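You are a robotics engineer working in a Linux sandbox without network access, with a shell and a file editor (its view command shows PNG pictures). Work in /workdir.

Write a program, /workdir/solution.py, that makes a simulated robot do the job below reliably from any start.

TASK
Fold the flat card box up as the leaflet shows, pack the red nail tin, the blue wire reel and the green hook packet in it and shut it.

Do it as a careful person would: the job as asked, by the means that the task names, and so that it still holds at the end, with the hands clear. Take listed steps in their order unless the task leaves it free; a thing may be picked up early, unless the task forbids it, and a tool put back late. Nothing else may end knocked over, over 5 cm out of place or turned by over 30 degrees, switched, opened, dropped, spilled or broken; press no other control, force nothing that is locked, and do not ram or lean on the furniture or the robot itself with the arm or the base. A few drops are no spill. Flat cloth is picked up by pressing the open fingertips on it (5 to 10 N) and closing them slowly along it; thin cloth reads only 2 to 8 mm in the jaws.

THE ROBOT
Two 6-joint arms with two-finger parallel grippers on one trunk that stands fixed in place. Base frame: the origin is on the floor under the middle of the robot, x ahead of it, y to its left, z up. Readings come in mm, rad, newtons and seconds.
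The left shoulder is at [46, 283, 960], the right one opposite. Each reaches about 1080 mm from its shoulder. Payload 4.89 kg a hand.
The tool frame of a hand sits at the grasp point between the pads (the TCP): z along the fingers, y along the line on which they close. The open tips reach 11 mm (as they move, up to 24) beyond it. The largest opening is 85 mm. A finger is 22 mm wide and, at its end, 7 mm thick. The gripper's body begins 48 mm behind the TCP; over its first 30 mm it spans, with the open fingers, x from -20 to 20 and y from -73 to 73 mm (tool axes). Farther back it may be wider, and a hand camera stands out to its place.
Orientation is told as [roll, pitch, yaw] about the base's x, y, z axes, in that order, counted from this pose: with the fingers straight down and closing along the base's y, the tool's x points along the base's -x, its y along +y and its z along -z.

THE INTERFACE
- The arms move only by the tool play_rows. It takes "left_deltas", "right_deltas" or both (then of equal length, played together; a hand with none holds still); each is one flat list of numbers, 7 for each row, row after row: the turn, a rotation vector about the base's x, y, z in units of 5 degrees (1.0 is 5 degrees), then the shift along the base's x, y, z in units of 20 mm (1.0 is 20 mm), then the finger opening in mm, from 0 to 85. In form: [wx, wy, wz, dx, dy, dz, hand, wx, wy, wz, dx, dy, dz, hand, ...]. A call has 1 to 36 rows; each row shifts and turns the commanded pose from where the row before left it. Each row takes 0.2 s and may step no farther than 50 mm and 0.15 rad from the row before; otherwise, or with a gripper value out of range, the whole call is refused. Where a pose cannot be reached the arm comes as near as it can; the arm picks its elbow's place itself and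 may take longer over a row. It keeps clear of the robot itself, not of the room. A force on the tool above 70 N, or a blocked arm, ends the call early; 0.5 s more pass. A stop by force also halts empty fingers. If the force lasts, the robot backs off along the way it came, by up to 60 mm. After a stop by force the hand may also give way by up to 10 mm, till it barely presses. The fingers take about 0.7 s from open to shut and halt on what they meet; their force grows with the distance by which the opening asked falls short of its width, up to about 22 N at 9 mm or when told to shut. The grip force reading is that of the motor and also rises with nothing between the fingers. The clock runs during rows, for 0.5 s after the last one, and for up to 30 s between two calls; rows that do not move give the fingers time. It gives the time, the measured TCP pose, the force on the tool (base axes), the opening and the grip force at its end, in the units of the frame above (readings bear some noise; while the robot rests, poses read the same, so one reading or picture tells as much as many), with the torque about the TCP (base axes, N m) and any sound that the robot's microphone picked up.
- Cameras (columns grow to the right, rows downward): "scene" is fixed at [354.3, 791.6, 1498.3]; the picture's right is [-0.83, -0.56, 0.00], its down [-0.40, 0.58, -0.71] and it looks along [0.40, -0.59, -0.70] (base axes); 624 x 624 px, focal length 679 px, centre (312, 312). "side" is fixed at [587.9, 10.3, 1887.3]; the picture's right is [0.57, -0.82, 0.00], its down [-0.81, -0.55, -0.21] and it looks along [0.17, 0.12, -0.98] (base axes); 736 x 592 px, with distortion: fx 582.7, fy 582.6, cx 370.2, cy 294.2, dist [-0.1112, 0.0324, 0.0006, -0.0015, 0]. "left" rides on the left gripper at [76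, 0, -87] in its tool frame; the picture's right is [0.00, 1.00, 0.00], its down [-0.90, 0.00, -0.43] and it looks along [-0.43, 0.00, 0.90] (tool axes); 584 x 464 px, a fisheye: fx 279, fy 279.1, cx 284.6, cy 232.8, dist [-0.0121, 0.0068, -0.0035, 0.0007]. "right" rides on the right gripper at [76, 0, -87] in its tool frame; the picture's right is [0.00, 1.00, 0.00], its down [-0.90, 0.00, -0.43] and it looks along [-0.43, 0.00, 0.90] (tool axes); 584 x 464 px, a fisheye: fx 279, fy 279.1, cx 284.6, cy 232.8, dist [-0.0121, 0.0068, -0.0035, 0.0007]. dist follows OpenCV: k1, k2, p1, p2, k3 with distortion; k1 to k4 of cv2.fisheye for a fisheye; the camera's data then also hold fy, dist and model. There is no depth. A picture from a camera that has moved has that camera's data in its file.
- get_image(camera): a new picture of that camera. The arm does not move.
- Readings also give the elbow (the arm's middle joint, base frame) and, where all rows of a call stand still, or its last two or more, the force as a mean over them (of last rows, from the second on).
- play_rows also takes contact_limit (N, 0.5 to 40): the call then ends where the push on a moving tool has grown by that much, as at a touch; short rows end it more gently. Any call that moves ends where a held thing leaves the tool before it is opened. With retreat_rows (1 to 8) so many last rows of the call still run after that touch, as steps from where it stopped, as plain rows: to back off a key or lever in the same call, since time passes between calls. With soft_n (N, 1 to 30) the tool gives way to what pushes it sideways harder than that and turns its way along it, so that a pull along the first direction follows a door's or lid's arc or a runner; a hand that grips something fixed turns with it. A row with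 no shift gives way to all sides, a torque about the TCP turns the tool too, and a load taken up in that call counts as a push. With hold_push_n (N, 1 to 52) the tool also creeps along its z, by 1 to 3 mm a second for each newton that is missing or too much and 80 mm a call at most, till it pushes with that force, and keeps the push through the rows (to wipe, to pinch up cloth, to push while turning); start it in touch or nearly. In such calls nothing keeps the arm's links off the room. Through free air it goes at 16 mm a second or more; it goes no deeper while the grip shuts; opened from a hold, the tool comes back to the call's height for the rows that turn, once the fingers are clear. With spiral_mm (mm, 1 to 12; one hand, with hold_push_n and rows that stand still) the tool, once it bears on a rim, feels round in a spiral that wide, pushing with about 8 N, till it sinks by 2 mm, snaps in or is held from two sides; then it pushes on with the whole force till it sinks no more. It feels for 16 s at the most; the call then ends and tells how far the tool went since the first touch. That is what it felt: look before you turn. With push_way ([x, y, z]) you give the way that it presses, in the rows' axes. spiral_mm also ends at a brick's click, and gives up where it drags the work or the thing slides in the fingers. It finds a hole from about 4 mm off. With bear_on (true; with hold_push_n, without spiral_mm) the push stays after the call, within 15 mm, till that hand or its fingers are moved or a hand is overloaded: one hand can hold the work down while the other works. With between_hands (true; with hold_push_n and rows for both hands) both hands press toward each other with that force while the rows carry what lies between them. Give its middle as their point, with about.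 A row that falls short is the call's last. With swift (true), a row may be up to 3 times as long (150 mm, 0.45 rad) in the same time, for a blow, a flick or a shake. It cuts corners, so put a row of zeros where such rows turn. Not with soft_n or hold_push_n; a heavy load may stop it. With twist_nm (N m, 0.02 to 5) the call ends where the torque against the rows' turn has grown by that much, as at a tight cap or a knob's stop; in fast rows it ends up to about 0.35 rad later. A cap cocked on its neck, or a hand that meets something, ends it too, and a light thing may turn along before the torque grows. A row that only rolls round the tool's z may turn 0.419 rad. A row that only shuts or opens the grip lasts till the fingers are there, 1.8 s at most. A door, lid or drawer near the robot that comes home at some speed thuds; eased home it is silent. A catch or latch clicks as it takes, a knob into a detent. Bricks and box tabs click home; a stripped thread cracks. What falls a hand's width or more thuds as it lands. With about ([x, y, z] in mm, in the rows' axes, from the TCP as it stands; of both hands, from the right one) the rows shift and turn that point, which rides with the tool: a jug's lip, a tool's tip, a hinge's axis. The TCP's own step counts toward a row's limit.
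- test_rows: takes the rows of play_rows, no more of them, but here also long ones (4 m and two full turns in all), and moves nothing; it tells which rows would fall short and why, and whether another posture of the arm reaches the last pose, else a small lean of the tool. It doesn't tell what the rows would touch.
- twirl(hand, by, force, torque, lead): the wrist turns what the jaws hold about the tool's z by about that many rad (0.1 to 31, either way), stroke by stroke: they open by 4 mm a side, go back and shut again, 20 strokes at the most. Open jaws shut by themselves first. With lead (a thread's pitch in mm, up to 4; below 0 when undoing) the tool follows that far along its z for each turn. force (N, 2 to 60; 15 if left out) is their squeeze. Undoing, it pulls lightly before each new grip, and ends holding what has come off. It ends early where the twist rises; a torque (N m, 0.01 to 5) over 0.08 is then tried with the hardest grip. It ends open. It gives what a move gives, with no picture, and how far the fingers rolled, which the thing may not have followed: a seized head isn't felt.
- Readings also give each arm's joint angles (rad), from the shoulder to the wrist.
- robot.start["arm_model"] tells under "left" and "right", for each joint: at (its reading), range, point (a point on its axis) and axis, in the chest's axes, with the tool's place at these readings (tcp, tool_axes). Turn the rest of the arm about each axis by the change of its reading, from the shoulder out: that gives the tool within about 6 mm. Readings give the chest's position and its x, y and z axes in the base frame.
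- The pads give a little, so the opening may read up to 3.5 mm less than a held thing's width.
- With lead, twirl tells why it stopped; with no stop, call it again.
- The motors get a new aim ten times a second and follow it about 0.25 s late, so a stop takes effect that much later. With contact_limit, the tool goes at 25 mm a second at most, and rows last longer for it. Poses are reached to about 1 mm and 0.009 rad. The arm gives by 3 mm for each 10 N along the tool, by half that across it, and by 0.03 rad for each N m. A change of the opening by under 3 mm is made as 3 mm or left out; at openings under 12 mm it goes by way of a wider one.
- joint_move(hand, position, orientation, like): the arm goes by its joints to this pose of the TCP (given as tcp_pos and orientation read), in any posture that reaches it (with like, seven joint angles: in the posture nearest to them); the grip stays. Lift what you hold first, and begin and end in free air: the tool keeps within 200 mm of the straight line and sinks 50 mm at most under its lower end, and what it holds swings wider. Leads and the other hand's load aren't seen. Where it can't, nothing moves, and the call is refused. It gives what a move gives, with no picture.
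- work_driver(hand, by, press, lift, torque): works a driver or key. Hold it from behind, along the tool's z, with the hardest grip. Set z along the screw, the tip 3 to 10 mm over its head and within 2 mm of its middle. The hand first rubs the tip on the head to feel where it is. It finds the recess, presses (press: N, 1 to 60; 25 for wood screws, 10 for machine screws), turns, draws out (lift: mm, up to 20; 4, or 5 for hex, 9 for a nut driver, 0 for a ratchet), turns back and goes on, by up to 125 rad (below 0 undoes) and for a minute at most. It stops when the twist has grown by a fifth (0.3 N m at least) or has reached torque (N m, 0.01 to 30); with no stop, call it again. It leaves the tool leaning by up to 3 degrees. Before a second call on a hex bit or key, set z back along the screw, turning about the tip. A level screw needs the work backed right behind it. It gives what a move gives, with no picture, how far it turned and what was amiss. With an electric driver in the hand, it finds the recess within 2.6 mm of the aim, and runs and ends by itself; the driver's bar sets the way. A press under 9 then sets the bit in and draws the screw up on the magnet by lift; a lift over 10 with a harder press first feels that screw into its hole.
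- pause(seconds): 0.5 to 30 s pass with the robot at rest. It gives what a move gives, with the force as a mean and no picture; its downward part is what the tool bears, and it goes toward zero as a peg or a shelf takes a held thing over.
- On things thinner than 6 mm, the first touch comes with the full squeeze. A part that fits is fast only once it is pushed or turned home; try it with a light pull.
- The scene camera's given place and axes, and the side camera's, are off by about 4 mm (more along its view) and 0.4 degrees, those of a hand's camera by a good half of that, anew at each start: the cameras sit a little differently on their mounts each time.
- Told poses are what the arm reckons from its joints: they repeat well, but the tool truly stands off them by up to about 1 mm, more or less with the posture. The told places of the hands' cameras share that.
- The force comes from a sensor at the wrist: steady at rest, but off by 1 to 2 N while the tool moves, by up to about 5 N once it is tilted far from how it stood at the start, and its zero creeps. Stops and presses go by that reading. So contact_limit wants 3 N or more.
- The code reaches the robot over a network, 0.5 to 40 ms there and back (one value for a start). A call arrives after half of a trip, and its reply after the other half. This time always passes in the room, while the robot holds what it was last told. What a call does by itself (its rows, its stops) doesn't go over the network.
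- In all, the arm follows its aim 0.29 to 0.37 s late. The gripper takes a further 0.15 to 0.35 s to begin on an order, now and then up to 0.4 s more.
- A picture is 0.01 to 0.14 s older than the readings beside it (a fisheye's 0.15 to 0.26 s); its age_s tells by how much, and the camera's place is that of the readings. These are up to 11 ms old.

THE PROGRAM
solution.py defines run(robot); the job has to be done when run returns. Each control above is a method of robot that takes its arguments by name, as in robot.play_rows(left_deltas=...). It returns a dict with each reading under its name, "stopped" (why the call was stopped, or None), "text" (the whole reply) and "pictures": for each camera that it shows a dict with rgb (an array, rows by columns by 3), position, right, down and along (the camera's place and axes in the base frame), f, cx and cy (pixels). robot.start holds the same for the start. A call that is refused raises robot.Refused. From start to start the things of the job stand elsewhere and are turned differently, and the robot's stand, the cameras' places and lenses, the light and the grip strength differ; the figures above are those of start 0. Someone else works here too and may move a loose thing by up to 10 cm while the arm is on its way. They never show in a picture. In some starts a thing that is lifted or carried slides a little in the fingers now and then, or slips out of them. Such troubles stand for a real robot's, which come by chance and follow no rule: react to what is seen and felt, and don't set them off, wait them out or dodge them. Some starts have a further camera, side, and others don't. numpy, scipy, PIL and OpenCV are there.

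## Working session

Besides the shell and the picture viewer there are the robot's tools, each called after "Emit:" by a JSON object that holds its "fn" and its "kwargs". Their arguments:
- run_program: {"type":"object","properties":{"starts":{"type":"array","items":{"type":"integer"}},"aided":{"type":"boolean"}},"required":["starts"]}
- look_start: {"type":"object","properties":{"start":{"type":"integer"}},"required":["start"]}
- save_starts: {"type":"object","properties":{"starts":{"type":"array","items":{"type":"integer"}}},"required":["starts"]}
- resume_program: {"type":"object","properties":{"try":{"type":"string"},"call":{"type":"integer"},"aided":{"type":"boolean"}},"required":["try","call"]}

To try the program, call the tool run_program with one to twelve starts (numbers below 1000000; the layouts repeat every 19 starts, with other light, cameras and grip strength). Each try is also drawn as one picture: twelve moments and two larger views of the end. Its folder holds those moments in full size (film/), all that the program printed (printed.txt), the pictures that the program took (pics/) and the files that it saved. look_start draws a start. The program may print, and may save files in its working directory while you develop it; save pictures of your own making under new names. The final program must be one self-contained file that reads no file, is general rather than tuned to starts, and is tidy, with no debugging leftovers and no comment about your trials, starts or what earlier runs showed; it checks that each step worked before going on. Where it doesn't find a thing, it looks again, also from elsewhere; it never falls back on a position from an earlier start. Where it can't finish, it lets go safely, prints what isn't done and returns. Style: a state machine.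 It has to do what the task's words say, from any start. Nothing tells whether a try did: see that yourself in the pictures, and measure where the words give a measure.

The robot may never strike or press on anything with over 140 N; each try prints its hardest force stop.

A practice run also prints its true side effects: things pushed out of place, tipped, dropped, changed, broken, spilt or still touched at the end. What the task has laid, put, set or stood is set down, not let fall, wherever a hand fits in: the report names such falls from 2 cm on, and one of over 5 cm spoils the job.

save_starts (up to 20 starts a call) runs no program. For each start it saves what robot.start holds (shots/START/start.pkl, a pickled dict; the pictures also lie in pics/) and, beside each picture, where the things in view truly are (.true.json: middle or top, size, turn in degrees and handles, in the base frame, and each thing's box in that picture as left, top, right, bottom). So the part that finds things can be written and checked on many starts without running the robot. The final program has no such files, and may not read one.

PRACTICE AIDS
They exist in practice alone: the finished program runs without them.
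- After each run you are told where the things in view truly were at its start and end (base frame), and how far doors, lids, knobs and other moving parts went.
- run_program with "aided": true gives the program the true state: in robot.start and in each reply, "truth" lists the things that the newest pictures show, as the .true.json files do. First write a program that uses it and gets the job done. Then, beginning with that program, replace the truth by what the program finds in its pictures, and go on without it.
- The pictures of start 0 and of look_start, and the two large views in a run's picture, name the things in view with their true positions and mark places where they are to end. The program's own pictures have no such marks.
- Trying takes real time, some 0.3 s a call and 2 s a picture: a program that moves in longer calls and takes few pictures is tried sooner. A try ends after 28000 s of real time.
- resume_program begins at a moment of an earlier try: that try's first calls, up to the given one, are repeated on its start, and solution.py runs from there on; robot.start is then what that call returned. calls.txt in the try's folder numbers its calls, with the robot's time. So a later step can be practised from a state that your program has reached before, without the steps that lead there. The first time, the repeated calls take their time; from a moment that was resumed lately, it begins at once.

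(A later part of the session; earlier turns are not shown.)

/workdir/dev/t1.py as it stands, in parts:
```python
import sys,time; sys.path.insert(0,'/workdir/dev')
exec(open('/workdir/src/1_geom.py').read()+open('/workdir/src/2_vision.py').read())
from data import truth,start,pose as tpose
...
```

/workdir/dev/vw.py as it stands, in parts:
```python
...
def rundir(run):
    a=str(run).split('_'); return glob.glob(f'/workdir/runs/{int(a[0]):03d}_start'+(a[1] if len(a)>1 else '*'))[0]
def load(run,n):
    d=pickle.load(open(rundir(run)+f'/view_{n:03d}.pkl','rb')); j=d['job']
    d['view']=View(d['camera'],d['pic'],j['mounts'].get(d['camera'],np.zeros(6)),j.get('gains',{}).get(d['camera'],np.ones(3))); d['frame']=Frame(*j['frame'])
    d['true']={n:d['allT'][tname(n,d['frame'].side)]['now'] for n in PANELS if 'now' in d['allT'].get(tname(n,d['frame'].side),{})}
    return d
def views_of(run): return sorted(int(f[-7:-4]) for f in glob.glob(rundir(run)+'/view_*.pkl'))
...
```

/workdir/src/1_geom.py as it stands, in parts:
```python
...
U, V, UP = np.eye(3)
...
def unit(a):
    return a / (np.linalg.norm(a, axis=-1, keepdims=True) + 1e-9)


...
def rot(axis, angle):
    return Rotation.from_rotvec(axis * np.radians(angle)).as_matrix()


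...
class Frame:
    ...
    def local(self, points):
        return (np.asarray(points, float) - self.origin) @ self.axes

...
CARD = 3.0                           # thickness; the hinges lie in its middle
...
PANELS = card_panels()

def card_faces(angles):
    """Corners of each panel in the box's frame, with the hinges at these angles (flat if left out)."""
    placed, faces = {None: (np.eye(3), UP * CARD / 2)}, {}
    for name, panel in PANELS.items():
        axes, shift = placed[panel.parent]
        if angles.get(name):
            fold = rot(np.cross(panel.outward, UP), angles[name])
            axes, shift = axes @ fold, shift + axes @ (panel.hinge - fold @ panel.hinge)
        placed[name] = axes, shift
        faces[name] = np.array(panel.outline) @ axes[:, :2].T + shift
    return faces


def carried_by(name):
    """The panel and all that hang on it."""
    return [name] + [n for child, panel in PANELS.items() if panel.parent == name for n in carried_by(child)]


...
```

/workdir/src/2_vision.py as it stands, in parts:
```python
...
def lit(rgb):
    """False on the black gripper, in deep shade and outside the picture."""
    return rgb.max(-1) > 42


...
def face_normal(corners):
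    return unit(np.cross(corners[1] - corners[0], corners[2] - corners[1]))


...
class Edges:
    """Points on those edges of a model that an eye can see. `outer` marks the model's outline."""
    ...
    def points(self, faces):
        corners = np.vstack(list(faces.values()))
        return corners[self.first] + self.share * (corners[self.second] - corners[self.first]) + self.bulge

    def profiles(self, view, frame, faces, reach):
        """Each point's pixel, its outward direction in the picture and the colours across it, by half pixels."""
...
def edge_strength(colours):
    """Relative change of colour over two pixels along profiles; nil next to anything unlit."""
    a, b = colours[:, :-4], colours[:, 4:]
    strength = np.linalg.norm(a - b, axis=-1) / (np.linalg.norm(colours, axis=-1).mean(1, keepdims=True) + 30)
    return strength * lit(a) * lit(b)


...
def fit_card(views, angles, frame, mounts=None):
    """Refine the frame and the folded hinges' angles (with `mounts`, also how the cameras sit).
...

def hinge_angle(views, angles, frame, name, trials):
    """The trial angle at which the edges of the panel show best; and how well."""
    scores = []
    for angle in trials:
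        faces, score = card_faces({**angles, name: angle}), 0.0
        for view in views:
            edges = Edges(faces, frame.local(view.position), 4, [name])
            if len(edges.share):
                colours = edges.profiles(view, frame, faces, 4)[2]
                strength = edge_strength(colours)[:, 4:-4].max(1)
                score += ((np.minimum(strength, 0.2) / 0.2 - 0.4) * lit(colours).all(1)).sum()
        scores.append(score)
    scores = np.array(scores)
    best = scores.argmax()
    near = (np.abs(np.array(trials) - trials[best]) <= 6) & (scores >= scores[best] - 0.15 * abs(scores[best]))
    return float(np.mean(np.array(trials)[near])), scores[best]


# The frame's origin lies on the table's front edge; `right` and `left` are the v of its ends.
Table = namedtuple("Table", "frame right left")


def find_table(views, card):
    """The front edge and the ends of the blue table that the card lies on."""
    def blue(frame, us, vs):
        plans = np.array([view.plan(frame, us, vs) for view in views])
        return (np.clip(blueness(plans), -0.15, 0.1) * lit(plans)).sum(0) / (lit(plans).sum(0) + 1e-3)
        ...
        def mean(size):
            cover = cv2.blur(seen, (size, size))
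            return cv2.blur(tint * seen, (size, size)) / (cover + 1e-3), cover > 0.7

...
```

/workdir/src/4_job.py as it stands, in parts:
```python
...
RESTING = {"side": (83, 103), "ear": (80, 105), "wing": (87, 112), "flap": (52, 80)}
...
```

Emit:
{"fn": "run_program", "kwargs": {"starts": [4,16,13,8], "aided": true}}

```text
start 4: the program ran to its end; ended at 66 s after 32 calls; force stops 0; side effects: none; picture: runs/035_start4/film.png
truly, at the start (base frame, mm): flat card box middle [799.0, 25.0, 741.0], turned 27.0 degrees; red nail tin middle [757.0, -379.0, 751.0], turned -11.0 degrees; flat card box inside top [798.0, 26.0, 743.0], turned 27.0 degrees; blue wire reel middle [813.0, -268.0, 751.0], turned 80.0 degrees; green hook packet middle [722.0, 457.0, 751.0], turned -20.0 degrees; flat card box lid flap middle [644.0, 327.0, 741.0], turned to 0.0 degrees (shut 90.0, open 0.0); flat card box lid middle [693.0, 230.0, 741.0], turned to -0.0 degrees (shut 90.0, open 0.0); flat card box right lid wing middle [796.0, 287.0, 741.0], turned to 0.0 degrees (shut 90.0, open 0.0); flat card box left lid wing middle [587.0, 180.0, 741.0], turned to 0.0 degrees (shut 90.0, open 0.0); flat card box left front ear middle [739.0, -138.0, 741.0], turned to -0.0 degrees (shut 90.0, open 0.0); flat card box back wall middle [745.0, 130.0, 741.0], turned to -0.0 degrees (shut 90.0, open 0.0); flat card box right back ear middle [859.0, 188.0, 741.0], turned to 0.0 degrees (shut 90.0, open 0.0); flat card box left back ear middle [631.0, 71.0, 741.0], turned to 0.0 degrees (shut 90.0, open 0.0); flat card box left side middle [685.0, -34.0, 741.0], turned to 0.0 degrees (shut 90.0, open 0.0); flat card box inner wall middle [880.0, -133.0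, 741.0], turned to -0.0 degrees (shut 90.0, open 0.0); flat card box wall top middle [866.0, -107.0, 741.0], turned to -0.0 degrees (shut 90.0, open 0.0)
truly, at the end (base frame, mm): flat card box middle [799.0, 25.0, 741.0], turned 27.0 degrees; red nail tin middle [757.0, -379.0, 751.0], turned -11.0 degrees; flat card box inside top [798.0, 26.0, 743.0], turned 27.0 degrees; blue wire reel middle [838.0, -456.0, 751.0], turned 80.0 degrees; green hook packet middle [722.0, 457.0, 751.0], turned -20.0 degrees; flat card box inner wall middle [880.0, -133.0, 742.0], turned to -0.0 degrees (shut 90.0, open 0.0); flat card box lid middle [693.0, 230.0, 741.0], turned to -0.0 degrees (shut 90.0, open 0.0); flat card box lid flap middle [644.0, 327.0, 741.0], turned to 0.0 degrees (shut 90.0, open 0.0); flat card box wall top middle [866.0, -107.0, 742.0], turned to -0.0 degrees (shut 90.0, open 0.0); flat card box right lid wing middle [796.0, 287.0, 741.0], turned to -0.0 degrees (shut 90.0, open 0.0); flat card box front wall middle [853.0, -81.0, 742.0], turned to 0.0 degrees (shut 90.0, open 0.0); flat card box left lid wing middle [587.0, 180.0, 741.0], turned to 0.0 degrees (shut 90.0, open 0.0); flat card box left front ear middle [739.0, -138.0, 742.0], turned to 0.0 degrees (shut 90.0, open 0.0); flat card box back wall middle [745.0, 130.0, 741.0], turned to 0.0 degrees (shut 90.0, open 0.0); flat card box right front ear middle [966.0, -22.0, 742.0], turned to 0.0 degrees (shut 90.0, open 0.0); flat card box right back ear middle [859.0, 188.0, 741.0], turned to 0.0 degrees (shut 90.0, open 0.0)
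truly, parts that move: flat card box lid flap turns from 90 (shut) to 0 (open) degrees: 0 at the start, 0 to 0 on the way, 0 at the end; flat card box lid turns from 90 (shut) to 0 (open) degrees: -0 at the start, -0 to -0 on the way, -0 at the end; flat card box right lid wing turns from 90 (shut) to 0 (open) degrees: 0 at the start, 0 to 0 on the way, -0 at the end; flat card box left lid wing turns from 90 (shut) to 0 (open) degrees: 0 at the start, 0 to 0 on the way, 0 at the end; flat card box left front ear turns from 90 (shut) to 0 (open) degrees: -0 at the start, -0 to -0 on the way, 0 at the end; flat card box back wall turns from 90 (shut) to 0 (open) degrees: -0 at the start, -0 to -0 on the way, 0 at the end; flat card box right back ear turns from 90 (shut) to 0 (open) degrees: 0 at the start, 0 to 0 on the way, 0 at the end; flat card box left back ear turns from 90 (shut) to 0 (open) degrees: 0 at the start, 0 to 0 on the way, 0 at the end

start 16: the program ran to its end; ended at 706 s after 276 calls; force stops 0; side effects: kit box roll is still touched; kit box flap is still touched; picture: runs/035_start16/film.png
truly, at the start (base frame, mm): flat card box middle [781.0, 172.0, 741.0], turned 168.0 degrees; red nail tin middle [657.0, -259.0, 751.0], turned -141.0 degrees; flat card box inside top [780.0, 171.0, 743.0], turned 168.0 degrees; blue wire reel middle [754.0, -274.0, 751.0], turned 160.0 degrees; green hook packet middle [774.0, 571.0, 751.0], turned 90.0 degrees; flat card box lid flap middle [708.0, -159.0, 741.0], turned to 0.0 degrees (shut 90.0, open 0.0); flat card box lid middle [731.0, -53.0, 741.0], turned to 0.0 degrees (shut 90.0, open 0.0); flat card box right lid wing middle [615.0, -31.0, 741.0], turned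 to 0.0 degrees (shut 90.0, open 0.0); flat card box left lid wing middle [845.0, -82.0, 741.0], turned to 0.0 degrees (shut 90.0, open 0.0); flat card box right front ear middle [681.0, 315.0, 741.0], turned to -0.0 degrees (shut 90.0, open 0.0); flat card box right side middle [656.0, 200.0, 741.0], turned to 0.0 degrees (shut 90.0, open 0.0); flat card box back wall middle [755.0, 57.0, 741.0], turned to -0.0 degrees (shut 90.0, open 0.0); flat card box right back ear middle [630.0, 85.0, 741.0], turned to 0.0 degrees (shut 90.0, open 0.0); flat card box wall top middle [813.0, 317.0, 741.0], turned to -0.0 degrees (shut 90.0, open 0.0); flat card box front wall middle [806.0, 288.0, 741.0], turned to -0.0 degrees (shut 90.0, open 0.0); flat card box inner wall middle [819.0, 346.0, 741.0], turned to -0.0 degrees (shut 90.0, open 0.0)
truly, at the end (base frame, mm): flat card box middle [673.0, 108.0, 742.0], turned -179.0 degrees; red nail tin middle [619.0, 118.0, 755.0], turned -144.0 degrees; flat card box inside top [674.0, 107.0, 744.0], turned -179.0 degrees; blue wire reel middle [727.0, 119.0, 755.0], turned 165.0 degrees; green hook packet middle [673.0, 63.0, 755.0], turned 0.0 degrees; flat card box wall top middle [673.0, 197.0, 795.0], turned to 86.6 degrees (shut 90.0, open 0.0); flat card box lid flap middle [674.0, -24.0, 973.0], turned to 68.1 degrees (shut 90.0, open 0.0); flat card box front wall middle [673.0, 200.0, 768.0], turned to 89.4 degrees (shut 90.0, open 0.0); flat card box inner wall middle [673.0, 193.0, 769.0], turned to 92.6 degrees (shut 90.0, open 0.0); flat card box lid middle [675.0, -23.0, 876.0], turned to 11.6 degrees (shut 90.0, open 0.0); flat card box right lid wing middle [579.0, -5.0, 884.0], turned to 93.6 degrees (shut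 90.0, open 0.0); flat card box left lid wing middle [769.0, -3.0, 884.0], turned to 97.0 degrees (shut 90.0, open 0.0); flat card box right side middle [572.0, 108.0, 769.0], turned to 89.8 degrees (shut 90.0, open 0.0); flat card box left side middle [775.0, 109.0, 769.0], turned to 89.9 degrees (shut 90.0, open 0.0); flat card box right back ear middle [602.0, 20.0, 770.0], turned to 90.2 degrees (shut 90.0, open 0.0); flat card box left back ear middle [746.0, 21.0, 770.0], turned to 90.3 degrees (shut 90.0, open 0.0)
truly, parts that move: flat card box lid flap turns from 90 (shut) to 0 (open) degrees: 0 at the start, 0 to 123.3 on the way, 68.1 at the end; flat card box lid turns from 90 (shut) to 0 (open) degrees: 0 at the start, -0.4 to 11.6 on the way, 11.6 at the end; flat card box right lid wing turns from 90 (shut) to 0 (open) degrees: 0 at the start, 0 to 156.8 on the way, 93.6 at the end; flat card box left lid wing turns from 90 (shut) to 0 (open) degrees: 0 at the start, 0 to 162.4 on the way, 97 at the end; flat card box right front ear turns from 90 (shut) to 0 (open) degrees: -0 at the start, -39.8 to 154.9 on the way, 89.6 at the end; flat card box right side turns from 90 (shut) to 0 (open) degrees: 0 at the start, 0 to 149.5 on the way, 89.8 at the end; flat card box back wall turns from 90 (shut) to 0 (open) degrees: -0 at the start, -0.2 to 0.4 on the way, 0 at the end; flat card box right back ear turns from 90 (shut) to 0 (open) degrees: 0 at the start, -39.7 to 156.5 on the way, 90.2 at the end

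start 13: the program ran to its end; ended at 688 s after 249 calls; force stops 0; side effects: none; picture: runs/035_start13/film.png
truly, at the start (base frame, mm): flat card box middle [793.0, 47.0, 741.0], turned 11.0 degrees; red nail tin middle [684.0, -283.0, 751.0], turned -90.0 degrees; flat card box inside top [793.0, 48.0, 743.0], turned 11.0 degrees; blue wire reel middle [968.0, -238.0, 751.0], turned 157.0 degrees; green hook packet middle [698.0, 498.0, 751.0], turned -120.0 degrees; flat card box left lid wing middle [632.0, 254.0, 741.0], turned to 0.0 degrees (shut 90.0, open 0.0); flat card box left front ear middle [690.0, -93.0, 741.0], turned to -0.0 degrees (shut 90.0, open 0.0); flat card box lid flap middle [728.0, 380.0, 741.0], turned to 0.0 degrees (shut 90.0, open 0.0); flat card box lid middle [749.0, 274.0, 741.0], turned to 0.0 degrees (shut 90.0, open 0.0); flat card box left back ear middle [645.0, 137.0, 741.0], turned to 0.0 degrees (shut 90.0, open 0.0); flat card box inner wall middle [827.0, -127.0, 741.0], turned to -0.0 degrees (shut 90.0, open 0.0); flat card box wall top middle [822.0, -99.0, 741.0], turned to -0.0 degrees (shut 90.0, open 0.0); flat card box back wall middle [770.0, 163.0, 741.0], turned to -0.0 degrees (shut 90.0, open 0.0); flat card box front wall middle [816.0, -69.0, 741.0], turned to -0.0 degrees (shut 90.0, open 0.0); flat card box left side middle [667.0, 22.0, 741.0], turned to 0.0 degrees (shut 90.0, open 0.0); flat card box right lid wing middle [864.0, 300.0, 741.0], turned to 0.0 degrees (shut 90.0, open 0.0)
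truly, at the end (base frame, mm): flat card box middle [675.0, -23.0, 742.0], turned -1.0 degrees; red nail tin middle [688.0, -326.0, 751.0], turned -90.0 degrees; flat card box inside top [675.0, -21.0, 743.0], turned -1.0 degrees; blue wire reel middle [968.0, -238.0, 751.0], turned 157.0 degrees; green hook packet middle [698.0, 498.0, 751.0], turned -120.0 degrees; flat card box lid flap middle [683.0, 290.0, 763.0], turned to 101.5 degrees (shut 90.0, open 0.0); flat card box lid middle [681.0, 209.0, 741.0], turned to 0.0 degrees (shut 90.0, open 0.0); flat card box right lid wing middle [799.0, 209.0, 742.0], turned to 0.3 degrees (shut 90.0, open 0.0); flat card box left lid wing middle [563.0, 215.0, 742.0], turned to 0.1 degrees (shut 90.0, open 0.0); flat card box wall top middle [673.0, -111.0, 795.0], turned to 87.5 degrees (shut 90.0, open 0.0); flat card box right front ear middle [745.0, -113.0, 768.0], turned to 89.6 degrees (shut 90.0, open 0.0); flat card box front wall middle [673.0, -114.0, 768.0], turned to 89.5 degrees (shut 90.0, open 0.0); flat card box inner wall middle [673.0, -107.0, 769.0], turned to 91.7 degrees (shut 90.0, open 0.0); flat card box left front ear middle [600.0, -109.0, 768.0], turned to 89.6 degrees (shut 90.0, open 0.0); flat card box back wall middle [678.0, 96.0, 742.0], turned to -0.0 degrees (shut 90.0, open 0.0); flat card box right back ear middle [749.0, 63.0, 768.0], turned to 91.1 degrees (shut 90.0, open 0.0)
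truly, parts that move: flat card box left lid wing turns from 90 (shut) to 0 (open) degrees: 0 at the start, 0 to 0.2 on the way, 0.1 at the end; flat card box left front ear turns from 90 (shut) to 0 (open) degrees: -0 at the start, -40.8 to 155.3 on the way, 89.6 at the end; flat card box lid flap turns from 90 (shut) to 0 (open) degrees: 0 at the start, 0 to 170.9 on the way, 101.5 at the end; flat card box lid turns from 90 (shut) to 0 (open) degrees: 0 at the start, -0.3 to 0.1 on the way, 0 at the end; flat card box left back ear turns from 90 (shut) to 0 (open) degrees: 0 at the start, -40.7 to 156.1 on the way, 90.2 at the end; flat card box inner wall turns from 90 (shut) to 0 (open) degrees: -0 at the start, -0 to 108.1 on the way, 91.7 at the end; flat card box wall top turns from 90 (shut) to 0 (open) degrees: -0 at the start, -0 to 97.9 on the way, 87.5 at the end; flat card box back wall turns from 90 (shut) to 0 (open) degrees: -0 at the start, -0.1 to 0.3 on the way, -0 at the end
Giving up at: flaps.
Not done: fold the flap, fold the far wing, fold the near wing, pack the red nail tin, pack the blue wire reel, pack the green hook packet, shut the lid.

start 8: the program ran to its end; ended at 706 s after 262 calls; force stops 0; side effects: none; picture: runs/035_start8/film.png
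truly, at the start (base frame, mm): flat card box middle [810.0, 168.0, 741.0], turned -16.0 degrees; red nail tin middle [668.0, -449.0, 751.0], turned -114.0 degrees; flat card box inside top [810.0, 170.0, 743.0], turned -16.0 degrees; blue wire reel middle [888.0, -247.0, 751.0], turned -129.0 degrees; green hook packet middle [652.0, 385.0, 751.0], turned 148.0 degrees; flat card box left side middle [687.0, 204.0, 741.0], turned to 0.0 degrees (shut 90.0, open 0.0); flat card box left front ear middle [654.0, 91.0, 741.0], turned to -0.0 degrees (shut 90.0, open 0.0); flat card box left back ear middle [720.0, 317.0, 741.0], turned to 0.0 degrees (shut 90.0, open 0.0); flat card box front wall middle [777.0, 54.0, 741.0], turned to -0.0 degrees (shut 90.0, open 0.0); flat card box wall top middle [769.0, 26.0, 741.0], turned to -0.0 degrees (shut 90.0, open 0.0); flat card box inner wall middle [761.0, -2.0, 741.0], turned to -0.0 degrees (shut 90.0, open 0.0); flat card box left lid wing middle [762.0, 426.0, 741.0], turned to 0.0 degrees (shut 90.0, open 0.0); flat card box back wall middle [843.0, 282.0, 741.0], turned to -0.0 degrees (shut 90.0, open 0.0)
truly, at the end (base frame, mm): flat card box middle [674.0, -20.0, 742.0], turned -1.0 degrees; red nail tin middle [668.0, -449.0, 751.0], turned -114.0 degrees; flat card box inside top [674.0, -19.0, 743.0], turned -1.0 degrees; blue wire reel middle [838.0, -325.0, 751.0], turned -129.0 degrees; green hook packet middle [678.0, 535.0, 751.0], turned 148.0 degrees; flat card box lid flap middle [681.0, 292.0, 763.0], turned to 101.9 degrees (shut 90.0, open 0.0); flat card box lid middle [679.0, 211.0, 741.0], turned to 0.0 degrees (shut 90.0, open 0.0); flat card box right lid wing middle [797.0, 212.0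, 742.0], turned to 0.3 degrees (shut 90.0, open 0.0); flat card box left lid wing middle [561.0, 217.0, 742.0], turned to 0.1 degrees (shut 90.0, open 0.0); flat card box wall top middle [672.0, -109.0, 795.0], turned to 86.1 degrees (shut 90.0, open 0.0); flat card box right front ear middle [744.0, -110.0, 768.0], turned to 89.6 degrees (shut 90.0, open 0.0); flat card box front wall middle [672.0, -112.0, 768.0], turned to 89.5 degrees (shut 90.0, open 0.0); flat card box inner wall middle [672.0, -105.0, 769.0], turned to 93.1 degrees (shut 90.0, open 0.0); flat card box left front ear middle [600.0, -107.0, 768.0], turned to 89.6 degrees (shut 90.0, open 0.0); flat card box back wall middle [677.0, 98.0, 742.0], turned to -0.0 degrees (shut 90.0, open 0.0); flat card box right back ear middle [748.0, 66.0, 768.0], turned to 89.6 degrees (shut 90.0, open 0.0)
truly, parts that move: flat card box left side turns from 90 (shut) to 0 (open) degrees: 0 at the start, 0 to 149.4 on the way, 89.8 at the end; flat card box left front ear turns from 90 (shut) to 0 (open) degrees: -0 at the start, -39.3 to 154.9 on the way, 89.6 at the end; flat card box left back ear turns from 90 (shut) to 0 (open) degrees: 0 at the start, -39.2 to 155.7 on the way, 90.4 at the end; flat card box front wall turns from 90 (shut) to 0 (open) degrees: -0 at the start, -0 to 90.5 on the way, 89.5 at the end; flat card box wall top turns from 90 (shut) to 0 (open) degrees: -0 at the start, -0 to 97.7 on the way, 86.1 at the end; flat card box inner wall turns from 90 (shut) to 0 (open) degrees: -0 at the start, -0 to 109.3 on the way, 93.1 at the end; flat card box left lid wing turns from 90 (shut) to 0 (open) degrees: 0 at the start, 0 to 0.2 on the way, 0.1 at the end; flat card box back wall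 turns from 90 (shut) to 0 (open) degrees: -0 at the start, -0.1 to 0.4 on the way, -0 at the end
Giving up at: flaps.
Not done: fold the flap, fold the far wing, fold the near wing, pack the red nail tin, pack the blue wire reel, pack the green hook packet, shut the lid.
```

```bash
cd /workdir; ./S 035
```

```text
== 035_start13 |0 survey [792.647.8 740.5] 11.1 err -0.5 0.8 0.02 table [606.60.740.5] 0.0 ((-511.41), (676.4099999999999)) [([-2.2,0.1]), ([0.1, 0.3]), ([ 7.9, 10.1])] |17 clear red -1.2,0.3 red -1.2,1.1 |29 align |38 align |46 align |49 sides fs 93/89.8 ffe -22/-22.6 fbe -24/-22.5 |68 sides ns 88/89.3 nfe -20/-20.9 nbe -21/-20.9 |83 ears ffe 88/90.0 |100 ears nfe 86/91.1 |110 ears fbe 88/91.4 |127 ears nbe 87/90.4 |137 front_wall 157:! heard: click, click |161 flaps <181 q0.63 e[0.1, 1.1, 0.16]> flap 94/66.1 <181 q0.64 e[0.0, 0.0, 0.13]> |181 flaps <189 q0.63 e[-1.0, 0.3, -0.17]> flap 94/72.8 |189 flaps <197 q0.64 e[-1.0, 0.5, 0.03]> flap 94/77.7 <197 q0.63 e[-0.9, -0.6, 0.06]> |197 flaps <205 q0.6 e[-0.9, 0.5, -0.0]> flap 94/82.4 <205 q0.61 e[-0.6, -0.8, 0.07]> |205 flaps <213 q0.58 e[-0.6, 0.6, 0.02]> flap 94/86.8 <213 q0.62 e[-0.6, 0.5, 0.03]> |213 flaps <221 q0.63 e[-0.4, 0.9, 0.02]> flap 94/91.1 |221 flaps <229 q0.64 e[-0.4, 0.4, -0.0]> flap 95/95.3 |229 flaps <237 q0.63 e[-0.2, 0.4, 0.01]> flap 95/99.6 |237 flaps <245 q0.63 e[-0.5, 0.3, -0.02]> flap 97/101.5 249:END t 688.0 track max 1.9 qmin 0.58
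== 035_start16 |0 survey [780.3 172.5 740.3] 167.5 err -0.5 -0.1 -0.05 table [606.30.740.3] 0.0 ((-463.785), (724.7849999999999)) [([10.5,0.2]), ([-1.5,1.4]), ([2.9, -12.1])] |17 clear red -1.1,0.2 red -0.8, -0.3 |29 clear blue -1.2,0.4 blue -1.9, -0.6 |41 align |50 align |58 align |61 sides fs 93/90.8 ffe -26/-26.4 fbe -27/-26.4 |80 sides ns 94/89.2 nfe -22/-20.4 nbe -23/-20.3 |95 ears ffe 88/90.6 |112 ears nfe 89/90.9 |122 ears fbe 86/90.4 |139 ears nbe 88/90.3 |149 front_wall (162 left) 170:! heard: click, click |174 flaps flap 69/66.9 |194 flaps fw 100/97.1 |207 flaps nw 97/93.6 |215 pack red -0.5, -1. red -0.5,0.6 |231 pack blue -1.8,0.4 blue -1. , -0.4 |246 pack green -1.2, -0. , 0.0 green 0. , -0.5, -1.0 |261 shut 274:! right hand out of reach, approached as far as the arm can: row 20 (row 20: joint 3 at its end (1 is at the shoulder); short by 16.0 mm and 0.07 rad) 274:SETBACK a pose was out of reach 276:{'flat card box': None, 'red nail tin': None, 'inside': None, 'blue wire reel': None, 'green hook packet': None, 'inner wall': 92.6, 'wall top': 86.6, 276:END t 705.8 track max 1.8 qmin 0.72
== 035_start4 |0 survey [799.424.2 740.6] 27.2 err 0.5 -0.4 -0.00 table [608.40.740.6] 0.0 ((-511.65), (673.6500000000001)) [([ 0.9, -2.4]), ([6.3, 2.7]), ([10.4, -3.5])] |17 clear blue 1.6, -2.2 blue 0.3, -1.4 |29 align 30:! right hand out of reach, approached as far as the arm can: row 10 (row 10: joint 3 at its end (1 is at the shoulder); short by 34.0 mm and 0.035 rad 30:SETBACK a pose was out of reach 32:{'flat card box': None, 'red nail tin': None, 'inside': None, 'blue wire reel': None, 'green hook packet': None, 'right lid wing': -0.0, 'lid flap': 0 32:END t 65.7 track max 0 qmin 1
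== 035_start8 |0 survey [809.6 168.9 740.9] -16.0 err -0.5 0.8 0.12 table [606.60.740.9] 0.0 ((-559.935), (625.935)) [([ 7. , -2.8]), ([ 0.7, -0.7]), ([-15.3,8.2])] |17 clear blue -1.4, -0.6 blue -1.1, -0.7 |29 clear green -1. ,0.7, 0.0 green -1.4,0.8, 0.0 |41 align |51 align |59 align |62 sides fs 95/90.0 ffe -22/-23.7 fbe -25/-23.7 |81 sides ns 90/89.1 nfe -19/-20.0 nbe -22/-20.0 |96 ears ffe 88/89.6 |113 ears nfe 86/90.9 |123 ears fbe 87/89.8 |140 ears nbe 87/90.6 |150 front_wall 170:! heard: click, click |174 flaps flap 96/66.2 |194 flaps flap 96/73.5 |202 flaps flap 96/78.2 |210 flaps <218 q0.62 e[-0.4, 0.5, -0.01]> flap 84/82.9 |218 flaps <226 q0.62 e[0.1, 0.6, 0.27]> flap 88/86.8 |226 flaps <234 q0.63 e[0.2, 0.8, 0.26]> flap 96/91.3 |234 flaps flap 97/95.4 |242 flaps flap 97/99.8 |250 flaps flap 99/101.9 262:END t 706.3 track max 1.3 qmin 0.62
```

```bash
cd /workdir; python3 - <<'EOF'
p='src/2_vision.py'; s=open(p).read()
old=s[s.index('def hinge_angle('):s.index("# The frame's origin lies")]
new='''def hinge_angle(views, angles, frame, name, trials):
    """The trial angle at which the panel's free edges show best; and how well.

    An edge that is seen in line with the hinge tells nothing, since the hinge shows as an edge at any angle.
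    """
    ends = [card_faces({**angles, name: angle})[name] for angle in (0, 180)]
    hinge, axis = (ends[0][0] + ends[1][0]) / 2, unit(np.cross(face_normal(ends[0]), ends[1][0] - ends[0][0] + 1e-6))
    scores = []
    for angle in trials:
        faces, score = card_faces({**angles, name: angle}), 0.0
        for view in views:
            eye = frame.local(view.position)
            edges = Edges(faces, eye, 4, [name])
            if len(edges.share):
                colours = edges.profiles(view, frame, faces, 4)[2]
                strength = edge_strength(colours)[:, 4:-4].max(1)
                off_hinge = np.abs(unit(edges.points(faces) - eye) @ unit(np.cross(axis, hinge - eye))) > 0.025
                score += ((np.minimum(strength, 0.2) / 0.2 - 0.4) * lit(colours).all(1) * off_hinge).sum()
        scores.append(score)
    scores, trials = np.array(scores), np.array(trials)
    best = scores.argmax()
    near = (np.abs(trials - trials[best]) <= 6) & (scores >= scores[best] - 0.15 * abs(scores[best]))
    return float(trials[near].mean()), scores[best]


'''
new=new.replace('''    ends = [card_faces({**angles, name: angle})[name] for angle in (0, 180)]
    hinge, axis = (ends[0][0] + ends[1][0]) / 2, unit(np.cross(face_normal(ends[0]), ends[1][0] - ends[0][0] + 1e-6))
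''','''    panel = PANELS[name]
    axes, shift = card_placings(angles)[panel.parent]
    hinge, axis = axes @ panel.hinge + shift, axes @ np.cross(panel.outward, UP)
''')
s=s.replace(old,new)
open(p,'w').write(s)
p='src/1_geom.py'; s=open(p).read()
old=s[s.index('def card_faces('):s.index("def carried_by")]
new='''def card_placings(angles):
    """Each panel's turn and shift from the flat blank, with the hinges at these angles (flat if left out)."""
    placings = {None: (np.eye(3), UP * CARD / 2)}
    for name, panel in PANELS.items():
        axes, shift = placings[panel.parent]
        if angles.get(name):
            fold = rot(np.cross(panel.outward, UP), angles[name])
            axes, shift = axes @ fold, shift + axes @ (panel.hinge - fold @ panel.hinge)
        placings[name] = axes, shift
    return placings


def card_faces(angles):
    """The corners of each panel in the box's frame."""
    return {name: np.array(PANELS[name].outline) @ axes[:, :2].T + shift
            for name, (axes, shift) in card_placings(angles).items() if name}


'''
s=s.replace(old,new)
open(p,'w').write(s)
EOF
cat > dev/t6.py <<'EOF'
from vw import *
import re
for run in sys.argv[1:]:
    out=[]; N=views_of(run)
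    for l in open(rundir(run)+'/log.txt'):
        m=re.match(r'\[(\d+)\]\s+measure (.*): (\S+) score (\S+) true (\S+)',l)
        if not m: continue
        n,name=int(m.group(1)),m.group(2); k=N.index(n); D=[load(run,x) for x in N[k-1:k+1]]; d=D[-1]
        if name=='lid' or 'ear' in name.split() and d['state']=='sides': continue
        views=[x['view'] for x in D]; ang=dict(d['job']['angles']); ang[name]=np.mean(RESTING[name.split()[-1]])
        fr=fit_card(views,ang,d['frame'])[0]
        a,sc=hinge_angle(views,ang,fr,name,range(-60 if 'ear' in name.split() else 0,112,2))
        out.append(f'{"".join(w[0] for w in name.split())} {a:.0f}/{d["true"].get(name)} s{sc:.0f}')
    print(run,*out,sep=' | ')
EOF
cd dev; (python3 t6.py 35_13 35_16 & python3 t6.py 35_8 32_1 32_0; wait)
```

```text
35_13 | fs 93/89.8 s54 | ns 90/89.3 s53 | ffe 88/90.0 s25 | nfe 86/91.1 s25 | fbe 89/91.4 s25 | nbe 86/90.4 s26 | f 71/66.1 s21 | f 74/72.8 s22 | f 75/77.7 s37 | f 80/82.4 s42 | f 85/86.8 s40 | f 89/91.1 s32 | f 91/95.3 s33 | f 97/99.6 s34 | f 101/101.5 s43
35_16 | fs 93/90.8 s54 | ns 90/89.2 s40 | ffe 88/90.6 s24 | nfe 89/90.9 s23 | fbe 88/90.4 s25 | nbe 88/90.3 s24 | f 70/66.9 s22 | fw 99/97.1 s47 | nw 92/93.6 s28
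35_8 | fs 94/90.0 s54 | ns 90/89.1 s53 | ffe 87/89.6 s24 | nfe 86/90.9 s25 | fbe 87/89.8 s24 | nbe 87/90.6 s26 | f 67/66.2 s18 | f 74/73.5 s24 | f 76/78.2 s43 | f 81/82.9 s44 | f 84/86.8 s43 | f 88/91.3 s45 | f 92/95.4 s32 | f 95/99.8 s34 | f 99/101.9 s34
32_1 | fs 93/89.8 s54 | ns 92/88.7 s50 | ffe 87/89.9 s25 | nfe 88/91.0 s26 | fbe 87/90.2 s26 | nbe 87/90.0 s26 | f 71/66.2 s23 | fw 99/97.9 s47 | nw 96/96.0 s20
32_0 | fs 91/88.6 s54 | ns 92/89.9 s52 | ffe 89/90.6 s26 | nfe 86/91.0 s26 | fbe 88/90.8 s25 | nbe 86/90.7 s25
```

```bash
cd /workdir; wc -l src/*.py dev/wrap.py; cat src/1_geom.py
```

```text
  180 src/1_geom.py
  298 src/2_vision.py
  136 src/3_arms.py
  658 src/4_job.py
   76 dev/wrap.py
 1348 total
"""Fold the flat card box, pack the tin, the reel and the packet in it, and shut it.

Lengths are in mm, angles in degrees, forces in newtons. Most places are given in the box's own
frame: u across the box (away from the robot), v along it (toward the lid), z up from the table.
"""
import re
from collections import Counter, namedtuple

import cv2
import numpy as np
from scipy.optimize import least_squares
from scipy.spatial.transform import Rotation


# ---------------------------------------------------------------- geometry

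def vec(*values):
    return np.array(values, float)


U, V, UP = np.eye(3)
TOOL_DOWN = np.diag([-1.0, 1.0, -1.0])


def unit(a):
    return a / (np.linalg.norm(a, axis=-1, keepdims=True) + 1e-9)


def cos_sin(angle):
    return np.cos(np.radians(angle)), np.sin(np.radians(angle))


def rot(axis, angle):
    return Rotation.from_rotvec(axis * np.radians(angle)).as_matrix()


def wrap(angle, period=360):
    return (angle + period / 2) % period - period / 2


def aim(ahead=0, aside=0, spin=0):
    """Tool axes for fingers that point down, tipped toward +u and +v, and spun about themselves."""
    return rot(U, aside) @ rot(V, -ahead) @ rot(UP, spin) @ TOOL_DOWN


class Frame:
    """An upright frame on the table. With side = -1 its u axis is mirrored."""

    def __init__(self, origin, yaw=0.0, side=1):
        self.origin, self.yaw, self.side = vec(*origin), yaw, side
        self.axes = rot(UP, yaw) @ np.diag([side, 1.0, 1.0])

    def world(self, points):
        return self.origin + np.asarray(points, float) @ self.axes.T

    def local(self, points):
        return (np.asarray(points, float) - self.origin) @ self.axes

    def tool_world(self, tool):
        return self.axes @ tool @ np.diag([1, self.side, 1])

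    def tool_local(self, tool):
        return self.axes.T @ tool @ np.diag([1, self.side, 1])

    def moved(self, dx=0, dy=0, turn=0):
        return Frame(self.origin + (dx, dy, 0), self.yaw + turn, self.side)


# ---------------------------------------------------------------- the card and the things to pack

TABLE_HEIGHT = 740.0                 # nominal; the survey measures it
TABLE_TINT = (0.92, 1.0, 1.06)
CARD = 3.0                           # thickness; the hinges lie in its middle
HALF_U, HALF_V, WALL = 101.5, 91.5, 53.2
EAR_V, EAR_LENGTH = 88.2, 60.0
WALL_TOP, INNER_WALL = 6.6, 51.6
LID_HALF, LID_LENGTH, WING, FLAP = 97.0, 173.0, 45.0, 45.0
RIM = WALL + CARD                    # height of the finished box
LID_V = HALF_V + WALL
FLAP_V = LID_V + LID_LENGTH

Panel = namedtuple("Panel", "parent hinge outward outline")


def card_panels():
    """The flat blank: each panel's parent, a point on its hinge, the way it extends, and its outline."""
    def strip(parent, v0, v1, half0, half1):
        return Panel(parent, v0 * V, np.sign(v1) * V, [(-half0, v0), (half0, v0), (half1, v1), (-half1, v1)])

    top = -HALF_V - WALL
    end = top - WALL_TOP - INNER_WALL
    panels = {
        "base": strip(None, -HALF_V, HALF_V, HALF_U, HALF_U),
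        "front wall": strip("base", -HALF_V, top, HALF_U, HALF_U),
        "wall top": strip("front wall", top, top - WALL_TOP, 99, 99),
        "inner wall": strip("wall top", top - WALL_TOP, end, 97, 97),
        "back wall": strip("base", HALF_V, LID_V, HALF_U, HALF_U),
        "lid": strip("back wall", LID_V, FLAP_V, LID_HALF, LID_HALF),
        "flap": strip("lid", FLAP_V, FLAP_V + FLAP, 92, 80.5),
    }
    for name, su in (("far", 1), ("near", -1)):
        def mirrored(outline, sv=1):
            return [(su * u, sv * v) for u, v in outline]
        rim, tip, edge = HALF_U + WALL, EAR_V + EAR_LENGTH, LID_HALF + WING
        panels[f"{name} side"] = Panel("base", su * HALF_U * U, su * U, mirrored(
            [(HALF_U, -EAR_V), (rim, -EAR_V), (rim, EAR_V), (HALF_U, EAR_V)]))
        for where, sv in (("front", -1), ("back", 1)):
            panels[f"{name} {where} ear"] = Panel(f"{name} side", sv * EAR_V * V, sv * V, mirrored(
                [(104, EAR_V), (153, EAR_V), (153, 129), (143, tip), (104, tip)], sv))
        panels[f"{name} wing"] = Panel("lid", su * LID_HALF * U, su * U, mirrored(
            [(LID_HALF, 150), (108, 154), (119, 163), (133, 181), (edge, 203), (edge, 297), (LID_HALF, 311)]))
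        panels[f"{name} tab"] = Panel("inner wall", end * V, -V, mirrored(
            [(38, end), (72, end), (71, end - 3), (39, end - 3)]))
    return panels


PANELS = card_panels()


def card_placings(angles):
    """Each panel's turn and shift from the flat blank, with the hinges at these angles (flat if left out)."""
    placings = {None: (np.eye(3), UP * CARD / 2)}
    for name, panel in PANELS.items():
        axes, shift = placings[panel.parent]
        if angles.get(name):
            fold = rot(np.cross(panel.outward, UP), angles[name])
            axes, shift = axes @ fold, shift + axes @ (panel.hinge - fold @ panel.hinge)
        placings[name] = axes, shift
    return placings


def card_faces(angles):
    """The corners of each panel in the box's frame."""
    return {name: np.array(PANELS[name].outline) @ axes[:, :2].T + shift
            for name, (axes, shift) in card_placings(angles).items() if name}


def carried_by(name):
    """The panel and all that hang on it."""
    return [name] + [n for child, panel in PANELS.items() if panel.parent == name for n in carried_by(child)]


def redness(rgb):
    return (rgb[..., 0] - rgb[..., 1]) / (rgb[..., 0] + rgb[..., 1] + 15)


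def blueness(rgb):
    return (rgb[..., 2] - rgb[..., 0]) / (rgb[..., 2] + rgb[..., 0] + 15)


def greenness(rgb):
    rest = (rgb[..., 0] + rgb[..., 2]) / 2
    return (rgb[..., 1] - rest) / (rgb[..., 1] + rest + 15)


# `contrast` is the least by which its tint stands out; `spot` is its place in the box.
Item = namedtuple("Item", "name tint contrast length width spot")
ITEM_HEIGHT = 22.0
ITEMS = [
    Item("red nail tin", redness, 0.12, 51, 51, (-53, -10)),
    Item("blue wire reel", blueness, 0.04, 52, 52, (53, -10)),
    Item("green hook packet", greenness, 0.05, 75, 48, (0, 46)),
]


def is_round(item):
    return item.length == item.width


def item_radius(item):
    return item.width / 2 if is_round(item) else np.hypot(item.length, item.width) / 2


def item_faces(item):
    """The item as three level slices."""
    if is_round(item):
        outline = np.array([cos_sin(a) for a in range(0, 360, 20)]) * item.width / 2
    else:
        outline = np.array([(-1, -1), (1, -1), (1, 1), (-1, 1)]) * (item.length / 2, item.width / 2)
    return {z: np.column_stack([outline, np.full(len(outline), z)]) for z in (2, ITEM_HEIGHT / 2, ITEM_HEIGHT)}
```

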